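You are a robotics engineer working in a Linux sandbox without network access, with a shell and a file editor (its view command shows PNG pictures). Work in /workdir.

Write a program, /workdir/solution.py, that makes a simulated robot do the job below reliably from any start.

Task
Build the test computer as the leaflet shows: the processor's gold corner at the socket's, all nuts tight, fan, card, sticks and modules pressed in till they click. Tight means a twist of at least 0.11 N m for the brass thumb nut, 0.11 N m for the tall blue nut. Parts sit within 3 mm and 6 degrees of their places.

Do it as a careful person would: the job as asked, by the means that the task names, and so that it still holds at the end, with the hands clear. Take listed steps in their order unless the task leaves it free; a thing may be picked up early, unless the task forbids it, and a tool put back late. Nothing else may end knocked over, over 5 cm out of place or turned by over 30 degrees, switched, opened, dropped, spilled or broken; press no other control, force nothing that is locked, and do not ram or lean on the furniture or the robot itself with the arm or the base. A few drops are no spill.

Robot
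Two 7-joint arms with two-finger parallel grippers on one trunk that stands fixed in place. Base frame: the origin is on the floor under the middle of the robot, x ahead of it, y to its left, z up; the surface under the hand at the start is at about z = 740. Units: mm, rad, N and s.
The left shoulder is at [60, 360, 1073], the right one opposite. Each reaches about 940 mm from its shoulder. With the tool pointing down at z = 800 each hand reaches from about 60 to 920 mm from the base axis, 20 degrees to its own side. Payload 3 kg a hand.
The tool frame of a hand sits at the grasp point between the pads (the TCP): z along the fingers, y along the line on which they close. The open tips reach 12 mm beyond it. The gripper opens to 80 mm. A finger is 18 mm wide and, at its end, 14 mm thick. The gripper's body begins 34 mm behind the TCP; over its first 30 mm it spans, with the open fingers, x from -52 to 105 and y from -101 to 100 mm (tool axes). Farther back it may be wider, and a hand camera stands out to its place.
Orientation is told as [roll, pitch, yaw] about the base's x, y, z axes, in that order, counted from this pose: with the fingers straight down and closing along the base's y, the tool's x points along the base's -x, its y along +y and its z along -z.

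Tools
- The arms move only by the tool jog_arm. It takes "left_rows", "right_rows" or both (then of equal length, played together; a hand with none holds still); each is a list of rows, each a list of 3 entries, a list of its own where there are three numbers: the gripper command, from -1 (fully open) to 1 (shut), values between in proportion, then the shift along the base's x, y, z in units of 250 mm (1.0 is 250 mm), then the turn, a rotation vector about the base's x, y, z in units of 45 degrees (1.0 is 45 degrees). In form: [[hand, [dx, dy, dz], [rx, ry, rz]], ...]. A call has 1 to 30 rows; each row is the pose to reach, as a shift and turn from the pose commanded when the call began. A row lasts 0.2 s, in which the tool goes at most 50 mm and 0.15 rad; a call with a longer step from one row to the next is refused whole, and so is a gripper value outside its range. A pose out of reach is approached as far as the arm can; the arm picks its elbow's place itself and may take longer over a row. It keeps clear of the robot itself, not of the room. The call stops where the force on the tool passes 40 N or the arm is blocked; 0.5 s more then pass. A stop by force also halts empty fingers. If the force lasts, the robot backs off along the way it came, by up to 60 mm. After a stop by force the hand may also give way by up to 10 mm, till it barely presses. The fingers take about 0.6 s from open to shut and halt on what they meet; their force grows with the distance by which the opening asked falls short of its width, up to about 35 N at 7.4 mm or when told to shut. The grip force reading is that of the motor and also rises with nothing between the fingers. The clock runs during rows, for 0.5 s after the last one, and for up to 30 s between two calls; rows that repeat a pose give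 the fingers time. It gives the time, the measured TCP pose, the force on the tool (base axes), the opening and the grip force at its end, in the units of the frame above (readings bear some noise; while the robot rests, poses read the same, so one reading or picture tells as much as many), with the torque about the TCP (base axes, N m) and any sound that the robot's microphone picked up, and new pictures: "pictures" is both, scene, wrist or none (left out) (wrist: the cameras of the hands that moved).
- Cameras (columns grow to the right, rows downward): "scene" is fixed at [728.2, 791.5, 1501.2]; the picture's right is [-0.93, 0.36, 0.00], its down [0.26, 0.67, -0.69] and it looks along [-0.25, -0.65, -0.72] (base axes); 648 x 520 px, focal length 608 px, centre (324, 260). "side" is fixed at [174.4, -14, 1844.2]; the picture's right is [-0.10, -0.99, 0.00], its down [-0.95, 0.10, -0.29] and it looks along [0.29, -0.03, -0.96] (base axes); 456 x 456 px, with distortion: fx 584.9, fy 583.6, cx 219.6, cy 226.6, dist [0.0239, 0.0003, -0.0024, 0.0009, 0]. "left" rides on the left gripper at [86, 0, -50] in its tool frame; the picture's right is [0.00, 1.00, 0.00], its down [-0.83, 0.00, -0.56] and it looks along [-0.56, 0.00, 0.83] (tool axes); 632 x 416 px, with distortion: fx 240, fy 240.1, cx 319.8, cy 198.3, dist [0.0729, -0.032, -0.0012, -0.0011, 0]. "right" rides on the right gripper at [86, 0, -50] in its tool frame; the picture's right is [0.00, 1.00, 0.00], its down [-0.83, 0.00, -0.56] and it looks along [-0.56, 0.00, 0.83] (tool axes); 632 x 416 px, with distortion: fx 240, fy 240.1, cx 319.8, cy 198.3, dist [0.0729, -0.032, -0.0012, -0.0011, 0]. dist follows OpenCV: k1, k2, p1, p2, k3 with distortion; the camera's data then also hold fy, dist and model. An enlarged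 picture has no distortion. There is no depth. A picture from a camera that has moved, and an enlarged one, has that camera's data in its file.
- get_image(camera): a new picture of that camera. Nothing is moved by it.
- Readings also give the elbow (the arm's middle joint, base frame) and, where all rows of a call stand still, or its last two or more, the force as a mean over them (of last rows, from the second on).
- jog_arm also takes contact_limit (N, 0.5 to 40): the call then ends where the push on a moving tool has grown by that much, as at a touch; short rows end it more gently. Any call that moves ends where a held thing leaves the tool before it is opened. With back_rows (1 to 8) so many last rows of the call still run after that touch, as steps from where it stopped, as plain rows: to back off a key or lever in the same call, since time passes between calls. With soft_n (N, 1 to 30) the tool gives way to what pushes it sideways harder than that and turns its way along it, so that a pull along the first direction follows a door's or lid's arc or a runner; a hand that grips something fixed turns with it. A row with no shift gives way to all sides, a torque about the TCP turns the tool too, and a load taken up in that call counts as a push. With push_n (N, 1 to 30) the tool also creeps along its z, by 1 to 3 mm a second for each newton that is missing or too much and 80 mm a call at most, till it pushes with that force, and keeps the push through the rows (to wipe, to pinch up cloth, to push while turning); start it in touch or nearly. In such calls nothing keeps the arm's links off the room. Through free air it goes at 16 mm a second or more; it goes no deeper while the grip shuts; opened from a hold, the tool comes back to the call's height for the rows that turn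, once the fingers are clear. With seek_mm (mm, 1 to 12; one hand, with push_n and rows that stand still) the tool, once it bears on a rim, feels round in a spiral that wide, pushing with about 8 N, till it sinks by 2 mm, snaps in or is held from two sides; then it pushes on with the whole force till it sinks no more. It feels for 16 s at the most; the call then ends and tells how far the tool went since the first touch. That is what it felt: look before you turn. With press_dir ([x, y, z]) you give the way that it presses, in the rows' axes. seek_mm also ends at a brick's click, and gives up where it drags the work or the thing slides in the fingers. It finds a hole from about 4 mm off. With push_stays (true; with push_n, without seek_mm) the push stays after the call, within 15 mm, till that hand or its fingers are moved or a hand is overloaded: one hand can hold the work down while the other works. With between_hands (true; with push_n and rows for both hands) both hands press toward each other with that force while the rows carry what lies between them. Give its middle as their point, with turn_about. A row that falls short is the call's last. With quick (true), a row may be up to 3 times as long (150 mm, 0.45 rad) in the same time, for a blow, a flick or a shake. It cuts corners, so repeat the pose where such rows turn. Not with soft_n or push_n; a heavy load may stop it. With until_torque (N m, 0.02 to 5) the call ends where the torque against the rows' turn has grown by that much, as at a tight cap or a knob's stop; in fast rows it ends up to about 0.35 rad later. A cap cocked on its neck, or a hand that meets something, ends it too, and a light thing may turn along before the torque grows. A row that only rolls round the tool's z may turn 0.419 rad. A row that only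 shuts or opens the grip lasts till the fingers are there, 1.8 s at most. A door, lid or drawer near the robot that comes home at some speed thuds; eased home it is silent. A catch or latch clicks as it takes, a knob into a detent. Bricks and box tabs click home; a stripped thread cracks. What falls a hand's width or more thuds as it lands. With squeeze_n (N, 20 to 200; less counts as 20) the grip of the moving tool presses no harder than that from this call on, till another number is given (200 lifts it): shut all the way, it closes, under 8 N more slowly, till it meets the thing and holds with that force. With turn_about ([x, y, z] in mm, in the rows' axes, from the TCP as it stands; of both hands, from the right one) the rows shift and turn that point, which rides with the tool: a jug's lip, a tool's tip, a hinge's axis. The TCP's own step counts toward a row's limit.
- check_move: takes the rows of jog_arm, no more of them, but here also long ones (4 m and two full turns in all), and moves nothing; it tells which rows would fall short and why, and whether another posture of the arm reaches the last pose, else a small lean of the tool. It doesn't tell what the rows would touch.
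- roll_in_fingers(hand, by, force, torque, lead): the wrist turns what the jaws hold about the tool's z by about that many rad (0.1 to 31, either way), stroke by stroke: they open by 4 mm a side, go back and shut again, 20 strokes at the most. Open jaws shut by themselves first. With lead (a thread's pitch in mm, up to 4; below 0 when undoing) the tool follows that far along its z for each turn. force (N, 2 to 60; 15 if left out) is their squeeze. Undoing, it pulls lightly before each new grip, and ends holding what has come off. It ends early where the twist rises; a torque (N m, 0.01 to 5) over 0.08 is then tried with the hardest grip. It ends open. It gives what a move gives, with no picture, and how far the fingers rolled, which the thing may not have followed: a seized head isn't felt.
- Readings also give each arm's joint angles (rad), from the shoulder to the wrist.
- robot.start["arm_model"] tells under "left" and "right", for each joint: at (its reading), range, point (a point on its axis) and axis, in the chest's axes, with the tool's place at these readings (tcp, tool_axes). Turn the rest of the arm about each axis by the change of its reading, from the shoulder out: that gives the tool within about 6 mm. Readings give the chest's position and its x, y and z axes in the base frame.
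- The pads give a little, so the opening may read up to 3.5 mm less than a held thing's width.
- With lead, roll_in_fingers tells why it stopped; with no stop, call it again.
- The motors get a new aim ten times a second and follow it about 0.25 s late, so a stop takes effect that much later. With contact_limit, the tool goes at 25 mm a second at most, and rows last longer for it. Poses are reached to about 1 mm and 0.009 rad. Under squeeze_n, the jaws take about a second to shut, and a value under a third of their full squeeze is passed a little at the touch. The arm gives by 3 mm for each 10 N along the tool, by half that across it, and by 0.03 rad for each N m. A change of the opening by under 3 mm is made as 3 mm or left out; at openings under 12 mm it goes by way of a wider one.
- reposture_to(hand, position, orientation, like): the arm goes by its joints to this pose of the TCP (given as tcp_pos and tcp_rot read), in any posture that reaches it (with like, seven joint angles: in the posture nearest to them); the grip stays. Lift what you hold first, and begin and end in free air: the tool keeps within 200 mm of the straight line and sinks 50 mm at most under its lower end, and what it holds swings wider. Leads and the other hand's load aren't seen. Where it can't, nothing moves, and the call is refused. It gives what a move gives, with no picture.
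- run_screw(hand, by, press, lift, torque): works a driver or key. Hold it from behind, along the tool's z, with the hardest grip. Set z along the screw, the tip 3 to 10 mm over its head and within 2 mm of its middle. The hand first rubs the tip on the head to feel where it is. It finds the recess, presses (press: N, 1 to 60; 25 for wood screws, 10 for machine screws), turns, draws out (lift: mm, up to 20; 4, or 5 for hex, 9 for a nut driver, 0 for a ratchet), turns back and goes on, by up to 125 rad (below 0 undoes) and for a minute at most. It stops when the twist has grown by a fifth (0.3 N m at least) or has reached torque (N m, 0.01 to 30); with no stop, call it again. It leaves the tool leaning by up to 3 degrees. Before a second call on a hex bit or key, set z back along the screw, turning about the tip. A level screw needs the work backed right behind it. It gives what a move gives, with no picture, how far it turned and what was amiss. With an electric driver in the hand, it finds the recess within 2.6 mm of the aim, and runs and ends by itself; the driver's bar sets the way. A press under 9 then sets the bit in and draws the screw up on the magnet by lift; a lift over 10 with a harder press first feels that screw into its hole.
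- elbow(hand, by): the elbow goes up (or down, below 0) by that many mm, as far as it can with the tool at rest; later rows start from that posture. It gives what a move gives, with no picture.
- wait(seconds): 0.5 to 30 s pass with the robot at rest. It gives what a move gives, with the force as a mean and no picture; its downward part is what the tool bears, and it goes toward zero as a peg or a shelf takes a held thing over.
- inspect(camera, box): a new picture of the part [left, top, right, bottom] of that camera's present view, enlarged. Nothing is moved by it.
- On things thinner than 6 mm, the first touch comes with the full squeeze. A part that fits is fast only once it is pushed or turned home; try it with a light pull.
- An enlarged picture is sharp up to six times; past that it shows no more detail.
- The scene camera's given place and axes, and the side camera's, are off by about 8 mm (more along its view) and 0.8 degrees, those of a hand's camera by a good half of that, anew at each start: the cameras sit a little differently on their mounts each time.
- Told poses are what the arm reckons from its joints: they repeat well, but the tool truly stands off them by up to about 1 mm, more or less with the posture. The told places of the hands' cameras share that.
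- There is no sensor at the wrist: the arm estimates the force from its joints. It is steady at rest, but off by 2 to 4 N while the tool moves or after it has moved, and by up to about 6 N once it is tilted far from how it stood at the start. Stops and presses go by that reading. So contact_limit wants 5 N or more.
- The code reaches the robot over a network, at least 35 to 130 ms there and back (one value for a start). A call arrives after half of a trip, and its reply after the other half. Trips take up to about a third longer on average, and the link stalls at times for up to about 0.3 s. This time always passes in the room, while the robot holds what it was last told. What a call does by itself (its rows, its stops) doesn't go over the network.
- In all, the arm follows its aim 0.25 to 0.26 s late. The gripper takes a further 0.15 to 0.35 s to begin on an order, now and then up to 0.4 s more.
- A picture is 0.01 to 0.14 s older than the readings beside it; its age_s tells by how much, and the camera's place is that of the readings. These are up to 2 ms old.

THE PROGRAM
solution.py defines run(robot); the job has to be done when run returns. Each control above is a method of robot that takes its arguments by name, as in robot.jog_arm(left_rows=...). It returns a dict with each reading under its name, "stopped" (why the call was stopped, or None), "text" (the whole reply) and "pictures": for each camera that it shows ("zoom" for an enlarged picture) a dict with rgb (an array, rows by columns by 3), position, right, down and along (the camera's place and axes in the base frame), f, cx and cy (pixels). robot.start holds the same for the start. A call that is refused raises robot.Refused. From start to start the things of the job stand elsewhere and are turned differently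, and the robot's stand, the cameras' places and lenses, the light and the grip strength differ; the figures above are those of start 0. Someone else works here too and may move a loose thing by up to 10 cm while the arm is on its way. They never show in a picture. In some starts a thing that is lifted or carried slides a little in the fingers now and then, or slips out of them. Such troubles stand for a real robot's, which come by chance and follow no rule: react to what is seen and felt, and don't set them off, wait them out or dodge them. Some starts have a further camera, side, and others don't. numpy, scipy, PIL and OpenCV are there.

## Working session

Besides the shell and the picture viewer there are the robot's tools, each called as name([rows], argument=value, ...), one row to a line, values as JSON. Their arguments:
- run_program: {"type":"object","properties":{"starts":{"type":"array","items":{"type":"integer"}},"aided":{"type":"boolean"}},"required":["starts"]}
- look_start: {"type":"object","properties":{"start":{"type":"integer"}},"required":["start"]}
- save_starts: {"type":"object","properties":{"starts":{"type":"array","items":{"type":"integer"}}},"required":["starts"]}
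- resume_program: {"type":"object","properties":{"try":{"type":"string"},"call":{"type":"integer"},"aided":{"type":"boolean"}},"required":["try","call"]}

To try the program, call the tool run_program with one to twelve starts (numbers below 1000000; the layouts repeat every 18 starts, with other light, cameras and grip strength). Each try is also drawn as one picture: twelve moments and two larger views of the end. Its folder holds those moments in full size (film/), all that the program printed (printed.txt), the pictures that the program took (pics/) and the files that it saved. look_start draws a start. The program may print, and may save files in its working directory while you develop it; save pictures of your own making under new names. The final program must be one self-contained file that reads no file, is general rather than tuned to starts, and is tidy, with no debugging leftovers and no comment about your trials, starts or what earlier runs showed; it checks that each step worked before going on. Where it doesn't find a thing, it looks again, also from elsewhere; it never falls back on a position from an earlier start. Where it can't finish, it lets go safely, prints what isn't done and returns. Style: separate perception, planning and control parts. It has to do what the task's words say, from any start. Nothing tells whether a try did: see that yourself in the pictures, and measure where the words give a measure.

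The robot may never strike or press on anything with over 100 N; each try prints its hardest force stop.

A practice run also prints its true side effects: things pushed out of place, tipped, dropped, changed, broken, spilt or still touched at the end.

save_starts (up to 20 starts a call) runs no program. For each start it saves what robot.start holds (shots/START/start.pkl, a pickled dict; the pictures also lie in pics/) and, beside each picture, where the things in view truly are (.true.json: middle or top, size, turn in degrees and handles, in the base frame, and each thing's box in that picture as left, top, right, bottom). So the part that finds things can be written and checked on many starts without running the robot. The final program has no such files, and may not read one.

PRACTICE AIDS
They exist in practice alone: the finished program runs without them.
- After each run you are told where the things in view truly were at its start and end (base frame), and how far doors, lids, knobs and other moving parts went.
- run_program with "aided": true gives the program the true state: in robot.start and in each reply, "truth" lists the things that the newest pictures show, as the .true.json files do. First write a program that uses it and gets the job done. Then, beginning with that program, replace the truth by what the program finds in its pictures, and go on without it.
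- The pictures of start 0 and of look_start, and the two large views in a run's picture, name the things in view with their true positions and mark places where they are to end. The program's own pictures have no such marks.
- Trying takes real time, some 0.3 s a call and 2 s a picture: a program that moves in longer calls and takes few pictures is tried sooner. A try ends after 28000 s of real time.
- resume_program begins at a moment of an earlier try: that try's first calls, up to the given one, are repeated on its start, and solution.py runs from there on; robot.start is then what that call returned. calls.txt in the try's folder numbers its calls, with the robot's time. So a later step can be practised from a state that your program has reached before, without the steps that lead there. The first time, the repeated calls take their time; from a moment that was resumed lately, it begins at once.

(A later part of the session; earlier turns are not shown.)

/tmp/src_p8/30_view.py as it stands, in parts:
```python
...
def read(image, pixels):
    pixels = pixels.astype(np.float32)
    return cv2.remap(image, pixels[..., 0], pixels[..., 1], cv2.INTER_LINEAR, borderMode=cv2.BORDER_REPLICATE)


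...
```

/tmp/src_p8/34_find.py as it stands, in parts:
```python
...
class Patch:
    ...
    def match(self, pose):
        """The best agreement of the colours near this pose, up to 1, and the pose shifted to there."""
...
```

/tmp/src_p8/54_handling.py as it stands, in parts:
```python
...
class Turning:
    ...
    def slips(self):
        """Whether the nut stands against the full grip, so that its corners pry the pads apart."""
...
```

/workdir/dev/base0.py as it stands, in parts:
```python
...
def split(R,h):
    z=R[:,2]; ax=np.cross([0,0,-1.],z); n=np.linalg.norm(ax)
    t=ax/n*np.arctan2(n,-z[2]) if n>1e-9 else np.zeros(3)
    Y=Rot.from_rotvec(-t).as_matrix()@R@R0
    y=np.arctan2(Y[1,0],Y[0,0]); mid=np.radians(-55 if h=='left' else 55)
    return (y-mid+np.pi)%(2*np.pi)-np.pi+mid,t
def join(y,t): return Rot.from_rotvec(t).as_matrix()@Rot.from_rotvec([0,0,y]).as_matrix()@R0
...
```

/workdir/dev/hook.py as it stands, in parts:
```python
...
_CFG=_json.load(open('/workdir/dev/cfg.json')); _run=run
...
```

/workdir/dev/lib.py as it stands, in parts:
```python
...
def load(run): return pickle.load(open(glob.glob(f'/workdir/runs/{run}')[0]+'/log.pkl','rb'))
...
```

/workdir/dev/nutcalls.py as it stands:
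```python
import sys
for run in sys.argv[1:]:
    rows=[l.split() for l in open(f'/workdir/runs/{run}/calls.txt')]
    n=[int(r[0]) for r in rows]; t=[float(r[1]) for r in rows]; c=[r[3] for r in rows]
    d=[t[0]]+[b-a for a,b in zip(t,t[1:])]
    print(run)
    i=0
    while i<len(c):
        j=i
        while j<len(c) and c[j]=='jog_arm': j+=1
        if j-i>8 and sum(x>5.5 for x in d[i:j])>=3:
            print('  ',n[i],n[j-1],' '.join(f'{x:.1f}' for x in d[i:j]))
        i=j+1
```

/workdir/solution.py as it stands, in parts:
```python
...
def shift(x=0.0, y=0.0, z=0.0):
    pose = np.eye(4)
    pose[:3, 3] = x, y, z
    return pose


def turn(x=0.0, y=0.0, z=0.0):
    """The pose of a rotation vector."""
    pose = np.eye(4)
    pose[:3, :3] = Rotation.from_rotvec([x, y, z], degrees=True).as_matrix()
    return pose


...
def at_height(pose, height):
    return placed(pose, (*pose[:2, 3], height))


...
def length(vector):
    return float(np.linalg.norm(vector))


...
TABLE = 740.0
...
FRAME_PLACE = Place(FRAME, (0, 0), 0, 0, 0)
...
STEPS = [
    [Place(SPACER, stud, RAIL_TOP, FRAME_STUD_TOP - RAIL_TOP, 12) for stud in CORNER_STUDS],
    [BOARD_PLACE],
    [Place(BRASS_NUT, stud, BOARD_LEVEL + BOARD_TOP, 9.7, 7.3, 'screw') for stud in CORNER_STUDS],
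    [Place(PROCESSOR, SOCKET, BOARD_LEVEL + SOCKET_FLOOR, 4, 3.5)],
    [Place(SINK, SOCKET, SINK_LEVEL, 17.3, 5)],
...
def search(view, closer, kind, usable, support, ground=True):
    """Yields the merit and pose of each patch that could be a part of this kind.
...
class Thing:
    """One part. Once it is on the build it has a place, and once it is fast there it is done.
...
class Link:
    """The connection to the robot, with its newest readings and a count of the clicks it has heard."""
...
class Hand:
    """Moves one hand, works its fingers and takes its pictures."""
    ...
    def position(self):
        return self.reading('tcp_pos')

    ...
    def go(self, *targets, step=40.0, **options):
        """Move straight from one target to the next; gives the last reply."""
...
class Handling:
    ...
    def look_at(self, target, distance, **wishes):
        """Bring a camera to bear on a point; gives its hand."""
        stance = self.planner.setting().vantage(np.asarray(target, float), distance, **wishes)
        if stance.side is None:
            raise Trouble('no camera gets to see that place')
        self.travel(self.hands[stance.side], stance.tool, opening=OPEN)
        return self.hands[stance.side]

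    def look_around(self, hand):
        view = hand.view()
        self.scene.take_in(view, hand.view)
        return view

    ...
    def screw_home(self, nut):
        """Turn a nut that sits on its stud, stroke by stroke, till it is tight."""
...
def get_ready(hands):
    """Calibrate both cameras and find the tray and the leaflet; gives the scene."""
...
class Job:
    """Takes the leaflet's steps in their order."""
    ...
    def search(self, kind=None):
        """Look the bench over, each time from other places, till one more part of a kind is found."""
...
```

View /workdir/v/a.png

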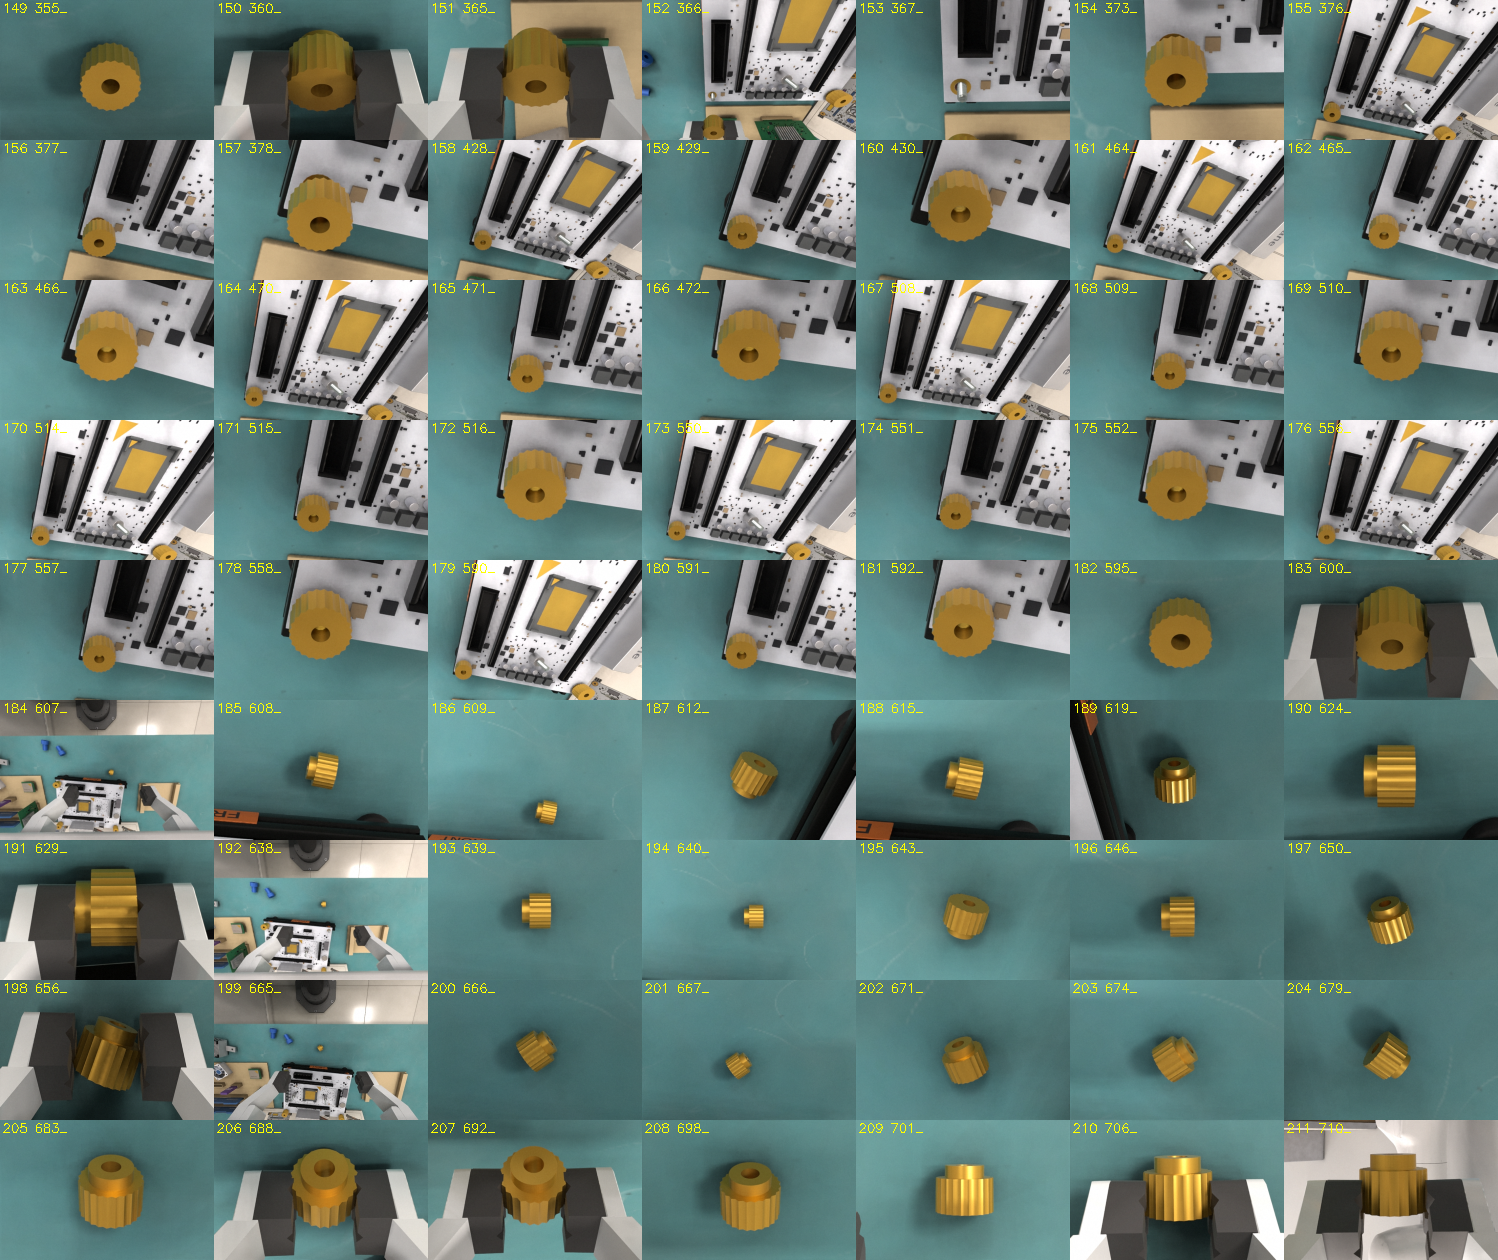

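```bash
cd /workdir && sed -n '414,424p' runs/042_start253/calls.txt | tr '\n' ';'; cat dev/build.sh; cat > dev/eT.py <<'E'

def run(robot):
    import glob
    first=_pk.load(open(sorted(glob.glob('/workdir/runs/041_start250/states/*.pkl'))[0],'rb'))
    full=_pk.load(open('/workdir/shots/%d/start.pkl'%_CFG['start'],'rb'))
    robot.start={**{k:full[k] for k in('arm_model','chest position')},**robot.start,'pictures':full['pictures']}
    link=Link(robot); hands={s:Hand(link,s) for s in('left','right')}
    for h in hands.values():
        if h.position[2]<950: h.go(at_height(h.aim,950))
    scene=get_ready(hands); job=Job(link,hands,scene)
    def truth(name): return [q for q in link.readings['truth'] if name in q['name']]
    x,y,yaw=_CFG['board']
    base=shift(x,y,TABLE)@turn(z=yaw+90)
    for place in [FRAME_PLACE]+[p for ps in STEPS[:_CFG['steps']] for p in ps]:
        t=Thing(place.kind,base@place.pose); t.place,t.done=place,True; scene.things.append(t)
    job.search()
    for nut in [t for t in scene.things if t.place and t.place.fixing=='screw']:
        def show(tag):
            for q in link.readings['truth']:
                if length(np.array(q['centre'])-nut.middle)<6: print(tag,q)
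        job.handling.look_around(job.handling.look_at(nut.middle,200)); show('before')
        nut.done=False
        try: job.handling.screw_home(nut)
        except Trouble as e: print('trouble',e)
        show('after ')
E
echo '{"start":253,"board":[627,-22,-90.5],"steps":3}' > dev/cfg.json; dev/build.sh dev/hook.py dev/eT.py; tail -5 solution.py
```

```text
414 823.1 s jog_arm;415 823.8 s jog_arm;416 825.5 s jog_arm;417 827.2 s jog_arm;418 828.4 s wait;419 828.5 s inspect;420 828.8 s inspect;421 828.9 s inspect;422 833.3 s jog_arm;423 835.4 s jog_arm;424 836.5 s wait;#!/bin/bash
# build.sh [extra files]: solution.py = src + extras
cd /workdir; cat src/*.py "$@" | sed -e :a -e '/^\n*$/{$d;N;ba' -e '}' > solution.py; python3 -m py_compile solution.py
        job.handling.look_around(job.handling.look_at(nut.middle,200)); show('before')
        nut.done=False
        try: job.handling.screw_home(nut)
        except Trouble as e: print('trouble',e)
        show('after ')
```

save_starts(starts=[253])

```text
shots/253: start.pkl, pics/000_scene.true.json, pics/000_right.true.json, pics/000_left.true.json, pics/000_side.true.json
```

resume_program(try="042_start253", call=421, aided=true)

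```text
start 253: the program ran to its end; ended at 1047 s after 154 calls; force stops 0; side effects: none; picture: runs/044_start253/film.png
truly, at the start (base frame, mm): small mainboard middle [542.0, 294.0, 772.0], turned 114.0 degrees; orange board spacer middle [570.0, 160.0, 747.0], turned 84.0 degrees; orange board spacer middle [439.0, 121.0, 747.0], turned 81.0 degrees; small processor middle [573.0, -210.0, 757.0], turned -90.0 degrees; heat sink middle [548.0, -500.0, 755.0], turned 69.0 degrees; brass thumb nut middle [447.0, 271.0, 747.0], turned 149.0 degrees; brass thumb nut middle [469.0, 164.0, 747.0], turned -169.0 degrees; brass thumb nut middle [464.0, 20.0, 747.0], turned 5.0 degrees; brass thumb nut middle [506.0, 41.0, 747.0], turned -32.0 degrees; tall blue nut middle [466.0, -64.0, 755.0], turned -110.0 degrees; tall blue nut middle [462.0, -150.0, 749.0], turned 85.0 degrees; white sink fan middle [572.0, -297.0, 752.0], turned -81.0 degrees; blue memory stick middle [717.0, -335.0, 762.0], turned -90.0 degrees; blue memory stick middle [675.0, -335.0, 762.0], turned -90.0 degrees; green network card middle [675.0, -202.0, 776.0], turned -90.0 degrees; yellow power module middle [623.0, -370.0, 764.0], turned -90.0 degrees
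truly, at the end (base frame, mm): small mainboard middle [628.0, -21.0, 797.0], turned -91.0 degrees; orange board spacer middle [705.0, 75.0, 775.0], turned 113.0 degrees; orange board spacer middle [551.0, -116.0, 775.0], turned 112.0 degrees; orange board spacer middle [703.0, -117.0, 775.0], turned 3.0 degrees; small processor middle [573.0, -210.0, 757.0], turned -90.0 degrees; heat sink middle [548.0, -500.0, 755.0], turned 69.0 degrees; brass thumb nut middle [550.0, -116.0, 791.0], turned 54.0 degrees; brass thumb nut middle [553.0, 76.0, 791.0], turned 132.0 degrees; brass thumb nut middle [705.0, 74.0, 791.0], turned -39.0 degrees; brass thumb nut middle [702.0, -118.0, 791.0], turned -2.0 degrees; tall blue nut middle [466.0, -64.0, 755.0], turned -110.0 degrees; tall blue nut middle [462.0, -150.0, 749.0], turned 85.0 degrees; white sink fan middle [572.0, -297.0, 752.0], turned -81.0 degrees; blue memory stick middle [717.0, -335.0, 762.0], turned -90.0 degrees; blue memory stick middle [675.0, -335.0, 762.0], turned -90.0 degrees; green network card middle [675.0, -202.0, 776.0], turned -90.0 degrees
before {'name': 'brass thumb nut', 'centre': [704.0, 74.0, 792.0], 'size': [19.0, 19.0, 15.0], 'yaw': -124.0, 'tilt': 0, 'foot_top_z': [784.0, 799.0]}
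after  {'name': 'brass thumb nut', 'centre': [705.0, 74.0, 791.0], 'size': [19.0, 19.0, 15.0], 'yaw': -39.0, 'tilt': 0, 'foot_top_z': [784.0, 799.0]}
before {'name': 'brass thumb nut', 'centre': [702.0, -118.0, 791.0], 'size': [19.0, 19.0, 15.0], 'yaw': 1.0, 'tilt': 0, 'foot_top_z': [784.0, 799.0]}
after  {'name': 'brass thumb nut', 'centre': [702.0, -118.0, 791.0], 'size': [19.0, 19.0, 15.0], 'yaw': -2.0, 'tilt': 0, 'foot_top_z': [784.0, 799.0]}
before {'name': 'brass thumb nut', 'centre': [552.0, 76.0, 791.0], 'size': [19.0, 19.0, 15.0], 'yaw': 133.0, 'tilt': 0, 'foot_top_z': [784.0, 799.0]}
after  {'name': 'brass thumb nut', 'centre': [553.0, 76.0, 791.0], 'size': [19.0, 19.0, 15.0], 'yaw': 132.0, 'tilt': 0, 'foot_top_z': [784.0, 799.0]}
before {'name': 'brass thumb nut', 'centre': [550.0, -116.0, 791.0], 'size': [19.0, 19.0, 15.0], 'yaw': 55.0, 'tilt': 0, 'foot_top_z': [784.0, 799.0]}
after  {'name': 'brass thumb nut', 'centre': [550.0, -116.0, 791.0], 'size': [19.0, 19.0, 15.0], 'yaw': 54.0, 'tilt': 0, 'foot_top_z': [784.0, 799.0]}
```

```bash
cd /workdir
grep -n -E "sweep|proof|r g0|seated" runs/044_start253/log.txt | cut -c1-150 | head -90; python3 dev/nutcalls.py 042_start25{3,4,5,6,7,8,9} 042_start26{0,1,2} | awk '{ if (NF<3) print; else { s=""; for(i=NF-14;i<=NF;i++) if(i>2) s=s" "$i; print "  ",$1,$2,s } }'
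```

```text
35:[59] sweep 13.1 left 16.5 51 -49
38:[64] seated v31 brass nut 0.62 [-1.2 0.5 0.9 0.3 0.6 -0. ]
41:[67] l  2r g0  > 704.9 73.0 801.0 | 0.0 -0.2 51.0 | F -3 1 1 T -0.01 -0.08 0.26 w 18.1 E 233 1224 
43:[69] l  18r g0  > 704.6 73.0 800.4 | 0.1 0.1 50.9 | F -2 -0 0 T 0.00 -0.27 0.31 w 18.1 E 237 1223 
44:[70] l  1r g0  > 704.9 73.3 800.4 | 0.0 0.0 43.1 | F -1 -2 -0 T 0.31 -0.26 0.10 w 18.0 E 240 1223 
45:[71] l  1r g0  > 704.8 73.1 800.4 | 0.0 -0.1 34.9 | F -1 -2 -0 T 0.26 -0.19 0.22 w 17.4 E 244 1223 
46:[72] l  1r g0  > 704.8 73.0 800.4 | 0.0 -0.1 27.3 | F 0 -2 0 T 0.09 -0.22 0.40 w 17.1 E 247 1224 
47:[72] proof True
51:[78] seated v34 brass nut 0.56 [-0.4 0.3 0. 0.1 -0.1 0. ]
54:[82] sweep 14.0 right 21.0 45 -55
57:[87] seated v38 brass nut 0.6 [ 0. 0. 0.5 -0.5 -0.7 -0. ]
60:[90] r  2r g0  > 701.9 -118.8 805.1 | 0.1 0.0 45.5 | F -2 1 1 T 0.17 -0.35 0.05 w 17.9 E -302 1238 
61:[91] r  24r g0  > 702.0 -118.6 805.0 | -0.1 0.1 45.4 | F 1 -1 3 T 0.29 -0.13 0.04 w 17.9 E -301 1238 
62:[92] r  1r g0  > 702.0 -118.6 805.2 | 0.0 0.1 37.3 | F 1 -1 2 T 0.31 -0.06 -0.02 w 17.7 E -297 1239 
63:[93] r  1r g0  > 702.0 -118.6 805.2 | 0.0 0.1 29.6 | F 1 -0 0 T 0.12 -0.09 -0.09 w 17.3 E -293 1239 
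64:[94] r  1r g0  > 702.1 -118.5 805.3 | 0.0 0.0 21.6 | F 0 -1 1 T 0.26 -0.27 0.19 w 16.7 E -289 1240 
65:[95] r  1r g0  > 702.1 -118.5 805.4 | 0.0 0.0 14.1 | F 1 -2 -0 T 0.36 -0.22 -0.11 w 17.1 E -285 1240 
66:[96] r  1r g0  > 702.1 -118.5 805.4 | 0.0 0.0 5.6 | F -0 -2 1 T 0.37 -0.24 0.22 w 17.7 E -281 1241 
67:[97] r  1r g0  > 702.1 -118.4 805.4 | 0.0 0.0 -2.4 | F 0 -1 1 T 0.47 -0.37 -0.12 w 17.8 E -277 1241 
68:[98] r  1r g0  > 702.2 -118.4 805.4 | 0.1 0.0 -10.6 | F -1 -1 -1 T 0.37 -0.42 -0.10 w 17.6 E -272 1242 
69:[99] r  1r g0  > 702.2 -118.4 805.4 | 0.1 0.0 -18.6 | F -0 -1 1 T 0.47 -0.12 -0.10 w 17.1 E -268 1242 
70:[100] r  5r g0  > 702.4 -118.4 804.8 | -0.1 -0.3 45.6 | F -0 -0 1 T 0.08 -0.18 0.13 w 18.1 E -300 1238 
71:[100] proof True
75:[106] seated v41 brass nut 0.58 [ 0. 0.3 0.4 -0.3 -0.5 0. ]
77:[109] sweep 8.0 right 13.5 176 -4
82:[116] seated v45 brass nut 0.66 [-0.3 -0.4 0.9 -1.1 -0.1 0. ]
85:[119] r  2r g0  > 554.0 75.2 798.1 | 0.0 -0.2 176.5 | F -1 -1 3 T 0.12 -0.25 0.15 w 18.1 E -200 1256 
87:[121] r  6r g0  > 554.0 75.2 797.8 | 0.0 -0.2 176.5 | F 0 -2 0 T 0.06 -0.22 0.06 w 18.3 E -199 1256 
88:[122] r  1r g0  > 554.1 75.0 797.8 | 0.0 -0.2 168.7 | F 2 -0 0 T 0.21 -0.25 0.14 w 18.1 E -196 1256 
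89:[123] r  1r g0  > 554.0 74.8 797.8 | 0.0 -0.2 160.6 | F -1 -2 3 T 0.08 -0.21 -0.17 w 17.5 E -193 1257 
90:[124] r  1r g0  > 554.0 74.7 798.0 | 0.0 0.2 152.9 | F 0 -3 1 T -0.03 -0.06 0.31 w 17.2 E -190 1258 
91:[124] proof True
95:[130] seated v48 brass nut 0.6 [-0.3 -0.3 0.8 -0. -0.4 0. ]
97:[133] sweep 16.9 right 21.0 111 41
100:[138] seated v52 brass nut 0.59 [-0.5 -0. 1. -0.3 -0.4 0. ]
103:[141] r  2r g0  > 550.8 -117.6 805.3 | 0.1 -0.1 111.4 | F -2 0 1 T 0.06 -0.38 -0.02 w 17.5 E -250 1319 
104:[142] r  30r g0  > 550.9 -117.6 805.3 | 0.2 -0.1 111.4 | F 2 -0 0 T 0.27 0.10 -0.06 w 17.4 E -249 1319 
105:[143] r  30r g0  > 551.1 -118.2 804.6 | 0.0 -0.2 111.3 | F 2 -4 0 T 0.23 -0.13 0.11 w 17.7 E -249 1318 
106:[144] r  1r g0  > 550.4 -117.1 804.7 | 0.0 -0.1 104.0 | F -2 -1 0 T 0.22 0.00 0.04 w 18.0 E -246 1318 
107:[145] r  1r g0  > 550.4 -117.4 804.7 | 0.0 -0.2 95.6 | F -1 -3 0 T 0.35 -0.17 0.00 w 18.1 E -242 1318 
108:[146] r  1r g0  > 550.2 -118.2 804.5 | 0.1 -0.1 87.5 | F -2 -3 0 T 0.14 -0.28 0.02 w 17.7 E -239 1318 
109:[147] r  1r g0  > 550.2 -117.4 804.7 | 0.2 -0.1 79.3 | F -2 -2 1 T 0.23 -0.04 0.01 w 17.1 E -236 1317 
110:[148] r  1r g0  > 550.0 -117.6 804.7 | 0.0 0.1 71.9 | F -3 -2 1 T 0.33 -0.09 0.26 w 17.2 E -232 1317 
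111:[148] proof True
115:[154] seated v55 brass nut 0.59 [-0.1 0.5 0.4 -0.2 -0.9 0. ]
042_start253
   223 238  1.6 1.4 9.4 9.7 9.4 9.2 9.4 9.6 9.2 9.6 3.9 0.8 0.8 1.4 1.8
   271 301  0.8 0.8 2.8 7.4 0.7 0.8 0.8 0.8 0.8 0.8 0.7 0.8 2.6 1.6 1.7
   332 355  5.5 0.7 0.8 0.8 0.8 0.8 0.8 0.7 0.8 2.4 7.6 2.6 0.9 1.5 1.8
   389 417  0.8 0.8 0.8 0.8 0.8 0.8 0.7 2.8 9.8 3.8 0.8 0.8 0.7 1.7 1.7
   491 512  8.8 8.7 8.0 2.6 0.8 0.9 0.8 0.8 0.7 0.8 0.8 0.8 3.2 1.4 1.8
   544 558  1.2 1.6 1.4 8.0 8.5 8.8 8.6 8.0 8.6 8.2 7.4 0.8 0.7 1.6 1.8
042_start254
   247 274  0.8 0.9 0.8 0.8 0.9 0.8 2.6 9.0 2.7 0.9 0.8 0.8 0.9 1.4 1.8
   333 367  0.9 2.8 10.0 3.9 0.8 0.8 0.9 0.8 0.8 0.8 0.9 0.8 2.6 1.4 1.9
   399 420  8.8 8.8 8.2 2.6 0.9 0.8 0.8 0.8 1.0 0.8 0.8 0.8 2.7 1.6 1.8
   451 485  0.8 2.6 10.0 3.5 0.8 0.8 0.9 0.8 0.8 0.8 0.9 0.8 2.8 1.5 1.8
   557 577  8.1 8.4 9.0 8.3 7.4 0.8 0.8 0.9 0.9 1.0 0.8 0.9 0.8 1.7 1.8
   628 650  9.0 8.2 8.6 4.3 0.8 0.8 0.8 0.9 0.8 0.8 0.9 0.8 2.7 1.6 1.9
042_start255
   226 248  8.8 9.5 8.8 4.3 0.8 0.9 0.8 0.8 0.9 0.8 0.9 0.8 2.9 1.6 1.8
   279 295  1.6 9.3 9.6 9.4 9.5 8.6 9.8 9.1 9.4 9.1 9.6 0.8 0.9 1.4 1.9
   349 374  0.8 0.9 0.8 0.8 0.9 0.8 0.9 3.2 8.2 2.6 0.9 0.8 0.8 1.9 1.8
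   408 431  9.6 9.9 10.0 9.7 0.8 0.9 0.8 0.8 0.9 0.8 0.9 0.8 2.8 1.7 1.8
   503 524  8.6 8.9 8.0 2.6 0.9 0.8 1.0 0.8 0.9 0.8 0.9 0.8 2.9 1.4 1.8
   573 591  8.7 8.8 8.2 8.6 9.0 8.0 7.4 0.9 0.8 0.9 0.9 0.8 0.8 1.7 1.8
042_start256
   264 288  8.6 8.8 8.6 7.2 0.8 0.8 0.8 0.8 0.8 0.8 0.8 0.8 2.7 1.6 1.8
   320 342  9.6 9.4 9.4 4.0 0.8 0.8 0.8 0.8 0.8 0.8 0.8 0.8 2.8 1.4 1.8
   373 395  10.0 10.1 9.9 10.0 7.0 0.8 0.8 0.8 0.8 0.8 0.8 0.8 0.8 1.6 1.8
   425 446  8.0 9.0 8.2 2.6 0.8 0.8 0.9 0.7 0.9 0.7 0.8 0.8 2.8 1.6 1.8
   555 572  8.2 8.2 8.4 8.0 8.5 9.0 8.2 7.4 0.8 0.8 0.8 0.8 0.8 1.6 1.8
   602 623  8.7 9.0 8.2 7.2 0.8 0.8 0.8 0.9 0.8 0.8 0.8 0.8 2.8 1.6 1.8
042_start257
   199 231  7.8 0.7 0.8 0.7 0.7 0.8 0.7 0.8 1.0 2.8 7.7 0.8 0.7 1.6 1.7
   262 286  6.2 0.7 0.7 0.8 0.7 0.8 0.7 0.8 0.7 2.6 7.1 0.7 0.8 1.5 1.8
   316 345  0.7 0.8 0.7 0.8 0.7 0.7 2.4 10.1 3.6 0.7 0.8 0.7 0.8 1.5 1.7
   378 405  0.7 0.8 0.8 0.9 0.7 2.8 7.8 2.5 0.9 0.7 0.8 0.7 0.7 1.4 1.7
   479 494  1.5 1.4 8.1 8.4 8.9 8.0 8.4 8.7 7.8 7.3 0.8 0.7 0.8 1.3 1.7
   524 540  1.3 8.0 8.5 8.8 8.1 8.4 8.9 8.2 8.5 4.1 0.8 0.7 0.8 1.3 1.7
042_start258
   201 225  0.7 0.8 0.7 0.8 0.8 0.7 0.8 0.8 2.7 7.0 0.7 0.8 0.8 1.5 1.8
   256 281  0.8 0.9 0.7 0.8 0.7 0.8 0.8 0.7 2.6 8.8 2.5 0.8 0.7 1.6 1.8
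   311 328  7.9 8.6 8.9 8.4 8.6 8.7 7.8 8.2 4.1 0.9 0.8 0.7 0.8 1.4 1.7
   358 375  9.6 10.2 9.7 10.2 10.1 9.8 10.3 10.0 10.2 10.5 3.8 0.7 0.8 1.5 1.8
   446 460  1.1 1.5 1.4 8.3 8.5 9.0 8.2 8.6 8.9 8.2 7.3 0.8 0.8 1.5 1.8
   491 508  7.9 8.8 8.7 8.2 8.2 8.7 8.0 8.6 4.1 0.8 0.7 0.9 0.8 1.5 1.8
042_start259
   246 260  1.1 1.7 1.5 9.0 9.2 9.4 9.5 9.4 10.1 9.0 9.4 0.8 0.8 1.6 1.8
   291 308  8.8 8.9 9.0 10.1 8.8 8.9 9.8 9.1 8.9 7.6 0.8 0.8 0.8 1.4 1.9
   338 358  8.0 8.2 9.0 8.2 2.6 0.9 0.8 0.9 0.8 0.9 1.0 0.8 0.9 1.6 1.8
   388 407  9.6 9.6 9.6 10.2 9.4 10.0 10.2 9.8 0.9 0.8 1.0 0.8 0.8 1.6 1.9
   478 495  8.1 8.8 8.6 8.2 8.6 8.8 8.4 8.4 4.2 0.8 0.8 0.8 0.9 1.6 1.9
   526 540  1.2 1.6 1.4 8.4 8.5 8.6 7.8 8.2 9.2 7.8 8.6 3.8 0.8 1.9 1.8
042_start260
   225 252  0.8 0.7 0.8 0.7 0.8 2.7 7.2 0.7 0.8 0.7 0.8 0.7 0.8 1.5 1.8
   284 301  10.1 10.4 9.9 10.0 9.9 9.8 10.1 10.0 10.1 10.0 6.7 0.8 0.7 1.6 1.7
   332 347  1.5 1.2 8.2 8.5 8.6 8.1 8.5 8.9 8.0 8.5 4.3 0.8 0.7 1.4 1.7
   378 393  1.6 1.5 10.0 10.1 10.0 9.9 9.4 9.9 9.4 9.9 9.6 9.9 0.8 1.5 1.8
   465 487  9.1 8.3 8.7 4.2 0.7 0.8 0.7 0.9 0.7 0.8 0.7 0.8 2.7 1.4 1.7
   518 540  8.7 7.8 8.5 8.6 7.9 2.6 0.7 0.8 0.7 0.8 0.7 0.8 0.7 1.4 1.7
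042_start261
   239 265  0.7 0.8 0.8 0.7 0.8 0.8 0.7 0.8 2.5 9.4 2.6 0.8 0.7 1.4 1.8
   297 321  9.7 0.8 0.8 0.7 0.8 0.8 0.7 0.8 0.8 2.7 9.2 2.6 0.8 1.5 2.0
   351 367  1.6 8.2 8.6 8.9 8.0 8.5 9.0 8.2 7.3 0.8 0.8 0.7 0.8 1.5 1.8
   397 426  0.8 0.8 0.7 0.8 0.8 0.8 3.2 10.1 4.0 0.8 0.7 0.8 0.8 2.4 1.8
   515 529  1.1 1.6 1.4 8.1 8.4 9.0 8.3 8.3 8.2 7.7 7.1 0.7 0.8 1.4 1.7
   578 597  9.0 7.8 8.6 8.8 7.7 2.8 0.8 0.7 0.8 0.8 0.7 0.8 1.0 1.5 1.8
042_start262
   264 309  4.1 8.0 7.6 5.3 0.8 0.8 0.8 0.7 0.8 0.8 0.7 0.8 3.8 1.3 1.8
   340 354  1.2 1.6 1.4 7.9 8.4 9.0 7.9 8.6 8.9 8.0 8.7 8.6 0.7 1.6 1.8
   384 401  8.2 8.7 8.8 8.1 8.4 8.8 7.9 2.4 0.7 0.8 0.8 0.8 0.8 2.1 1.8
   431 449  10.1 9.4 10.0 10.1 10.0 9.7 9.6 9.6 10.3 0.8 1.0 0.7 0.8 2.0 1.7
   519 537  8.6 8.6 7.9 8.2 9.1 8.2 7.3 1.5 0.8 0.8 0.7 0.8 0.7 2.8 1.7
   571 592  8.6 9.0 7.5 2.6 0.7 0.8 0.8 0.7 0.8 0.7 0.8 0.8 2.7 1.6 1.7
```

```bash
cd /workdir && cat > dev/proofs.py <<'E'
import sys,glob,re,numpy as np
def proofs(pattern):
    for f in sorted(glob.glob(f'/workdir/runs/{pattern}/log.txt')):
        L=open(f).read().split('\n'); kind=None; rows=[]; sweep=None; k=0
        for l in L:
            m=re.search(r'== (\w+)',l)
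            if m: kind=m.group(1)
            if ' sweep ' in l: sweep=l.split()[3:]; k=0
            m=re.match(r'\[(\d+)\] (\w) +(\d+)r g(\d+) .*?> .*\| (\S+) (\S+) (\S+) \| F (\S+) (\S+) (\S+) T \S+ \S+ (\S+) w (\S+)',l)
            if m: rows.append((int(m.group(1)),int(m.group(3)),float(m.group(7)),float(m.group(11)),float(m.group(12))))
            if ' proof ' in l:
                r=rows[:]; full=r[-1][1]>1
                if full: r=r[:-1]
                i=len(r)-1
                while r[i][1]==1: i-=1
                yield f.split('/')[-2],kind,k,sweep,l.split()[-1]=='True',full,np.array(r[i:]); k+=1
if __name__=='__main__':
    for run,kind,k,sweep,ok,full,r in proofs(sys.argv[1]):
        print(run[-3:],kind[:2],k,sweep[1],'T' if ok else 'f','F' if full else ' ',' '.join(f'{w*10-170:3.0f}' for w in r[:,4]))
E
python3 dev/proofs.py '041*'
```

```text
239 br 0 21.0 T F   8   4  -4   0   8   8   8   0  -4
239 br 0 18.0 T     0   8
239 br 0 21.0 f F   8   8   8   8   8   8   8   8   8
239 br 1 21.0 T     4  -4   0
239 br 0 15.0 T F  11   8   4   0   8  11  11   8   0
239 bl 0 36.0 T F   0   0   8  11  11   4   0   4   8
239 bl 0 36.0 T     8   0   4   8
240 br 0 19.5 T     1  -2   4  10  10   7   1   1
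240 br 0 21.0 T     7   4  -2  -2
240 br 0 15.0 T F  -2  -2  -2  -2   1   1   7  10  10
240 br 0 21.0 T     1  -2  -2   4
240 bl 0 36.0 T    10  10   4  -2   1
240 bl 0 36.0 T F  10   4  -2   1   7  10   7   4  -2
241 br 0 16.5 T     2   9
241 br 0 21.0 T    -1  -1   6
241 br 0 15.0 f F   2   2   2   2   2   2   2   2   2
241 br 1 15.0 T     6  11  12  11   4   1   8
241 br 0 21.0 T     9   6  -1  -1
241 bl 0 36.0 T     1   1   6  11  11   6   1   4
241 bl 0 36.0 T     2   2   8
242 br 0 19.5 f F  11  11  11  11  11  11  11  11  11
242 br 1 19.5 T     4   8   8   4  -2  -2
242 br 0 21.0 f F  -2  -2  -2  -2  -2  -2  -2  -2  -2
242 br 1 21.0 T     0  -2   2   6   8   6  -2  -2
242 br 0 15.0 f F   0   0   0   0   0   0   0   0   0
242 br 1 15.0 f F  11  11  11  11  11  11  11  11  11
242 br 2 15.0 T    11  11   6   0   4
242 br 0 21.0 f F   6   6   6   6   6   6   6   6   6
242 br 1 21.0 T     4   8   8   2  -2   0
242 bl 0 36.0 T F   2   8  11  11   4   0   4  11  11
242 bl 0 36.0 T    11   8   2   0   6  11
243 br 0 16.5 f F   1   1   1   1   1   1   1   1   1
243 br 1 16.5 T    10   7   1   1   1
243 br 0 21.0 T     7   7   7   1  -3  -3
243 br 0 15.0 f F   1   1   1   1   1   1   1   1   1
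243 br 1 15.0 T     1   4  10  10   7   1   1
243 br 0 21.0 T     7   1  -3   1   7
243 bl 0 36.0 T     1   4  10
243 bl 0 36.0 T     4   1   1   7
244 br 0 14.970804206224711 f F   1   1   1   1   1   1   1   1   1
244 br 1 14.970804206224711 T     3   9  11  10   5   1   4
244 br 0 21.0 f F  -3  -3  -3  -3  -3  -3  -3  -3  -3
244 br 1 21.0 T     2  -3   1
244 br 0 15.0 f F   0   0   0   0   0   0   0   0   0
244 br 1 15.0 f F  11  11  11  11  11  11  11  11  11
244 br 2 15.0 T F   8   2   1   8  11  11   7   0   2
244 br 0 21.0 f F   8   8   8   8   8   8   8   8   8
244 br 1 21.0 T F   7   1  -3  -1   4   8   7   2  -3
244 bl 0 36.0 T F   9   4   0   4   9  11   8   2   0
244 bl 0 36.0 T    10  10   5   0   3
245 br 0 21.0 T     3  -4
245 br 0 15.0 f F   0   0   0   0   0   0   0   0   0
245 br 1 15.0 T    11   9   3
245 br 0 21.0 f F   0   0  -2  -2  -2  -2  -4  -4  -4
245 br 1 21.0 T     8   4  -2  -2
245 br 0 15.0 f F   0   0   0   0   0   0   0   0   0
245 br 1 15.0 T     1   1   8
245 bl 0 36.0 T     3   0   4   9
245 bl 0 36.0 T     9   9   9   4   0
246 br 0 15.0 f F   3   3   3   3   3   3   3   3   3
246 br 1 15.0 T F  14  14   6   3   6  10  14  10   6
246 br 0 21.0 T F   6  10   6  -1  -1   6  10  10   6
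246 br 0 15.0 T F   3   3   3   3  10  14  14   6   3
246 br 0 21.0 T F   6  10   6  -1  -1   6  10  10   6
246 bl 0 36.0 T    14  10   3   3
246 bl 0 36.0 T F   6  10  14  10   3   3   6  10  14
247 br 0 15.0 T     1   5   9  12   9   1   1
247 br 0 21.0 T F  -3   5   9   9   1  -3   1   5   9
247 br 0 15.0 T F   9  12   9   1   1   9  12  12   9
247 br 0 21.0 f F   9   9   9   9   9   9   9   9   9
247 br 1 21.0 T    -3   5   9   9   5  -3  -3
247 bl 0 36.0 T F   1   1   9  12   9   5   1   5   9
247 bl 0 36.0 T F   9   9   9   5   1   5   9  12   9
248 br 0 18.0 T     4   1   4   7
248 br 0 21.0 T     1  -3   1   7   7   4  -3  -3
248 br 0 15.0 T    10   7   1   1
248 br 0 21.0 T    -3   1   7   7   4  -3  -3
248 bl 0 36.0 T     1   7
248 bl 0 36.0 T    10  10   7   1   1
249 br 0 18.0 f F   0   0   0   0   0   0   0   0   0
249 br 1 18.0 T F  10   9   2   0   7  10  10   7   2
249 br 0 21.0 T     9   7   0  -3   3   7   9
249 br 0 15.0 T    14  10   3   2
249 br 0 21.0 f F   7   7   7   7   7   5   5   5   0
249 br 1 21.0 T F   7   2  -3  -2   2   7   9   5  -2
249 bl 0 36.0 T    10  10   7   0   2
249 bl 0 36.0 T     0   5
250 br 0 21.0 f F  -2  -2  -2  -2  -2  -2  -2  -2  -2
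250 br 1 21.0 T    -2   3   8
250 br 0 18.0 f F   0   0   0   0   0   0   0   0   0
250 br 1 18.0 T     3   8  10  10   3   0   3
250 br 0 21.0 T     3  -2  -2
250 br 0 15.0 T    10   8   0   0
250 bl 0 36.0 T F   3   0   3  10  10   8   0   0   5
250 bl 0 36.0 T     0   3   8  10  10   3   0   3
```

```bash
cd /workdir && cat > solution.py <<'E'
import numpy as np
def run(robot):
    r=robot.start
    side=min(('left','right'),key=lambda s:r[s+'_tcp_pos'][2])
    def show(r,pic=False):
        t=''
        if pic:
            p=robot.get_image(camera=side)
            t=[(q['centre'],q['yaw'],q['tilt']) for q in p['truth'] if 'nut' in q['name'] and np.hypot(*(np.array(q['centre'])-r[side+'_tcp_pos'])[:2])<10]
        print(side,r[side+'_tcp_pos'],round(np.degrees(r[side+'_tcp_rot'][2]),1),r[side+'_ft_force'],r[side+'_wrist_torque'][2],r[side+'_grip_width'],r[side+'_grip_force'],t)
    show(r,True)
    for i in range(12):
        r=robot.jog_arm(**{side+'_rows':[[1,[0,0,0],[0,0,-8/45]]]},pictures='none'); show(r,True)
E
python3 dev/proofs.py '038*' | grep -v -E "f F ( +-?[0-9]+)\1{8}" | awk '{print}' | head -100
```

```text
227 br 0 21.0 f F   6   6   6   8   6  -1  -3  -3  -3
227 br 1 21.0 T F   6   5  -3  -1   5   8   6   3  -3
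227 br 0 18.0 T    -1  -1  -1  -1  -1  -1  -1   5
227 br 0 21.0 T     5   5   6   8   6  -1  -3
227 br 0 15.0 f F  -1  -1  -1  -1  -1  -1  -1  -1  -1
227 br 1 15.0 T F  12   6   1   1   8  12  10   6  -1
227 bl 0 36.0 T     3  -1   5
227 bl 0 36.0 T    10   6   1  -1
228 br 0 15.0 T    12  10   6  -1  -1
228 br 0 21.0 T    -4   1
228 br 0 15.0 T    10  12   8   1   1
228 br 0 21.0 T    -3   5
228 bl 0 36.0 T     6  10  10   6  -1   3
228 bl 0 36.0 T     1  -1   6
229 br 0 15.0 f F   8   1   1   1   1   1   1   1   1
229 br 1 15.0 T     1   5   8
229 br 0 21.0 T     5   8   8   1  -2   1
229 br 0 15.0 f F   1   1   1   1   1   1   1   1   1
229 br 1 15.0 T    12  12   8   1   1
229 br 0 21.0 T    -2  -2   5
229 bl 0 36.0 T     1   1   8
229 bl 0 36.0 T     8   5   1   1
230 br 0 19.5 f F   0   0   0   0   0   0   0   0   0
230 br 1 19.5 T    10   8   3   0
230 br 0 21.0 T     8  10  10   8   0   3
230 br 0 15.0 T F   5  10  12  10   3   0   8  10  12
230 br 0 21.0 f F   5   5   5   5   3   0   0   0   0
230 br 1 21.0 f F   8   8   8   8   8   8   8   8   8
230 br 2 21.0 T    10  10   8   0   3
230 bl 0 36.0 T     8  10  10   5   0   3
230 bl 0 36.0 T    10   8   0   3
231 br 0 16.5 T     2   7   9   7   2  -1
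231 br 0 21.0 T    -1   4
231 br 0 15.0 T    -1  -1  -1  -1  -1   4
231 br 0 21.0 f F   9   9   9   9   9   9   9   9   9
231 br 1 21.0 T    -1   4
231 bl 0 36.0 T     2  -1   4
231 bl 0 36.0 T     7   2  -1   4
232 br 0 21.0 f F   0   0   0   0   0   0   0   0   0
232 br 1 21.0 T F  -2   3   8   8   6  -1  -1   6   8
232 br 0 18.0 f F   4   0   0   0   0   0   0   0   0
232 br 1 18.0 T     0   4   9  11   9   3   2
232 br 0 21.0 T     2  -4  -4  -4  -2  -1   6
232 br 0 15.0 T F   9   2   4   9  13  12   8   2   6
232 bl 0 36.0 T F   0   4   9  11   9   3   0   6   9
232 bl 0 36.0 T     2   8  11   9   6   0   4   9
233 br 0 21.0 f F   2   2   2   2   2   2   2   2   2
233 br 1 21.0 T     0  -4   0   6   8
233 br 0 16.5 f F  -1  -1  -1  -1  -1  -1  -1  -1  -1
233 br 1 16.5 T    10   8   0   0
233 br 0 21.0 T     8   3  -3  -2
233 br 0 15.0 T     4   9
233 bl 0 36.0 T     9   4  -1   2
233 bl 0 36.0 T     0   6
234 br 0 21.0 f F   6   6   6   4   4   4   4   4   4
234 br 1 21.0 f F   8   8   8   8   8   8   8   8   8
234 br 2 21.0 T     6   8   6   2  -3  -1
234 br 0 21.0 f F  -3  -3  -3  -3  -3  -3  -3  -3  -3
234 br 1 21.0 f F   6   6   6   6   6   6   6   6  -1
234 br 2 21.0 T F   8   6   2  -3  -1   6   8   6  -1
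234 br 0 21.0 f F   6   6   6   6   6   6   6   6   6
234 br 1 21.0 T     6  -1  -3
234 br 0 15.0 T     6  10  10   8   2   2
234 bl 0 36.0 T    -3  -3  -3  -3  -3  -1   6   8
234 bl 0 36.0 T F   6  -1   4   8  10   8   4  -1   6
235 br 0 15.0 f F   1   1   1   1   1   1   1   1   1
235 br 1 15.0 T     5   8  12   8   5   1   8
235 br 0 21.0 T     5   8   8   5  -2  -2
235 br 0 15.0 T     8   5   1   5
235 br 0 21.0 T     8   8  12   8   1   1
235 bl 0 36.0 T F  12   8   5   1   5   8  12   8   1
235 bl 0 36.0 T F   1   8  12  12   8   1   1   8  12
236 br 0 15.0 f F   8   8   8   8   8   8   8   8   8
236 br 1 15.0 T     2  -1   6
236 br 0 21.0 T    -5  -1   6
236 br 0 15.0 T     4  -1   2
236 br 0 21.0 T     2   6   6   4  -3  -3
236 bl 0 36.0 T    -1   2   6
236 bl 0 36.0 T    -1   6   8   8   6  -1  -1
237 br 0 15.0 f F   8   8   8   8   8   8   8   8   8
237 br 1 15.0 T    -1   2   8
237 br 0 21.0 T F   7   6  -1  -4   2   6   7   4  -2
237 br 0 15.0 T     9   8   2   0
237 br 0 21.0 T     7   4  -2  -4   3
237 bl 0 36.0 T     2   0   6
237 bl 0 36.0 T     7   2   0
238 br 0 15.0 T F   9   6   2   6  13  13   9   6   2
238 br 0 18.0 f F   2   2   2   2   2   2   2   2   6
238 br 1 18.0 T     9   2   2   6   9   9   6   2   2
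238 br 0 21.0 T     6  -2  -2   6
238 br 0 15.0 T     2   9   9   9   6   2   6
238 bl 0 36.0 T F   9   9   9   6   2   6   9   9   9
238 bl 0 36.0 T     6   2   2   6   9   9   6   2   2
```

resume_program(try="042_start253", call=290, aided=true)

```text
start 253: the program ran to its end; ended at 537 s after 25 calls; force stops 0; side effects: pc nut3 is still touched; picture: runs/045_start253/film.png
truly, at the start (base frame, mm): small mainboard middle [542.0, 294.0, 772.0], turned 114.0 degrees; orange board spacer middle [570.0, 160.0, 747.0], turned 84.0 degrees; orange board spacer middle [439.0, 121.0, 747.0], turned 81.0 degrees; small processor middle [573.0, -210.0, 757.0], turned -90.0 degrees; heat sink middle [548.0, -500.0, 755.0], turned 69.0 degrees; brass thumb nut middle [447.0, 271.0, 747.0], turned 149.0 degrees; brass thumb nut middle [469.0, 164.0, 747.0], turned -169.0 degrees; brass thumb nut middle [464.0, 20.0, 747.0], turned 5.0 degrees; brass thumb nut middle [506.0, 41.0, 747.0], turned -32.0 degrees; tall blue nut middle [466.0, -64.0, 755.0], turned -110.0 degrees; tall blue nut middle [462.0, -150.0, 749.0], turned 85.0 degrees; white sink fan middle [572.0, -297.0, 752.0], turned -81.0 degrees; blue memory stick middle [717.0, -335.0, 762.0], turned -90.0 degrees; blue memory stick middle [675.0, -335.0, 762.0], turned -90.0 degrees; green network card middle [675.0, -202.0, 776.0], turned -90.0 degrees; yellow power module middle [623.0, -370.0, 764.0], turned -90.0 degrees
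truly, at the end (base frame, mm): small mainboard middle [627.0, -22.0, 798.0], turned -90.0 degrees; orange board spacer middle [703.0, 75.0, 775.0], turned 113.0 degrees; orange board spacer middle [703.0, -117.0, 775.0], turned 4.0 degrees; small processor middle [573.0, -210.0, 757.0], turned -90.0 degrees; heat sink middle [548.0, -500.0, 755.0], turned 69.0 degrees; brass thumb nut middle [447.0, 271.0, 747.0], turned 149.0 degrees; brass thumb nut middle [469.0, 164.0, 747.0], turned -169.0 degrees; brass thumb nut middle [703.0, 74.0, 792.0], turned -123.0 degrees; brass thumb nut middle [703.0, -118.0, 791.0], turned 1.0 degrees; tall blue nut middle [466.0, -64.0, 755.0], turned -110.0 degrees; tall blue nut middle [462.0, -150.0, 749.0], turned 85.0 degrees; white sink fan middle [572.0, -297.0, 752.0], turned -81.0 degrees; blue memory stick middle [717.0, -335.0, 762.0], turned -90.0 degrees; blue memory stick middle [675.0, -335.0, 762.0], turned -90.0 degrees; green network card middle [675.0, -202.0, 776.0], turned -90.0 degrees; yellow power module middle [623.0, -370.0, 764.0], turned -90.0 degrees
right [702.2, -118.8, 806.6] 55.9 [0.6, -1.0, -0.4] 0.02 17.8 31.2 [([703.0, -118.0, 791.0], 15.0, 0)]
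right [702.1, -118.7, 806.5] 47.7 [0.3, 0.1, 0.4] 0.04 17.4 31.2 [([703.0, -118.0, 791.0], 15.0, 0)]
right [702.0, -118.6, 806.5] 39.7 [-0.8, -0.6, 0.4] -0.09 16.8 31.2 [([703.0, -118.0, 791.0], 15.0, 0)]
right [701.9, -118.6, 806.5] 32.3 [-0.3, -0.6, 0.6] 0.18 16.8 31.0 [([703.0, -118.0, 791.0], 12.0, 0)]
right [701.8, -118.5, 806.5] 24.2 [0.5, -0.2, 0.2] 0.03 16.8 30.8 [([703.0, -118.0, 791.0], 5.0, 0)]
right [701.8, -118.4, 806.5] 16.3 [0.9, -0.8, 0.4] 0.18 17.1 30.9 [([703.0, -118.0, 791.0], 1.0, 0)]
right [701.8, -118.3, 806.5] 8.2 [-1.3, -0.7, 0.2] 0.17 17.7 30.9 [([703.0, -118.0, 791.0], 1.0, 0)]
right [701.8, -118.2, 806.5] -0.2 [-2.2, -0.3, 0.6] -0.05 17.8 31.3 [([703.0, -118.0, 791.0], 1.0, 0)]
right [701.5, -118.1, 806.6] -8.3 [-1.6, 0.8, 0.4] -0.06 17.6 31.0 [([703.0, -118.0, 791.0], 1.0, 0)]
right [701.9, -118.0, 806.6] -16.5 [1.2, 2.5, -0.3] -0.27 17.1 30.6 [([703.0, -118.0, 791.0], 1.0, 0)]
right [701.9, -118.0, 806.6] -23.9 [-0.6, 1.8, -0.9] 0.26 16.8 30.9 [([703.0, -118.0, 791.0], 1.0, 0)]
right [702.3, -118.1, 806.7] -31.9 [1.2, 2.8, 1.0] 0.13 17.4 30.9 [([703.0, -118.0, 791.0], 1.0, 0)]
right [702.3, -118.1, 806.8] -40.0 [1.9, 1.7, 1.7] 0.11 17.8 30.8 [([703.0, -118.0, 791.0], 1.0, 0)]
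```

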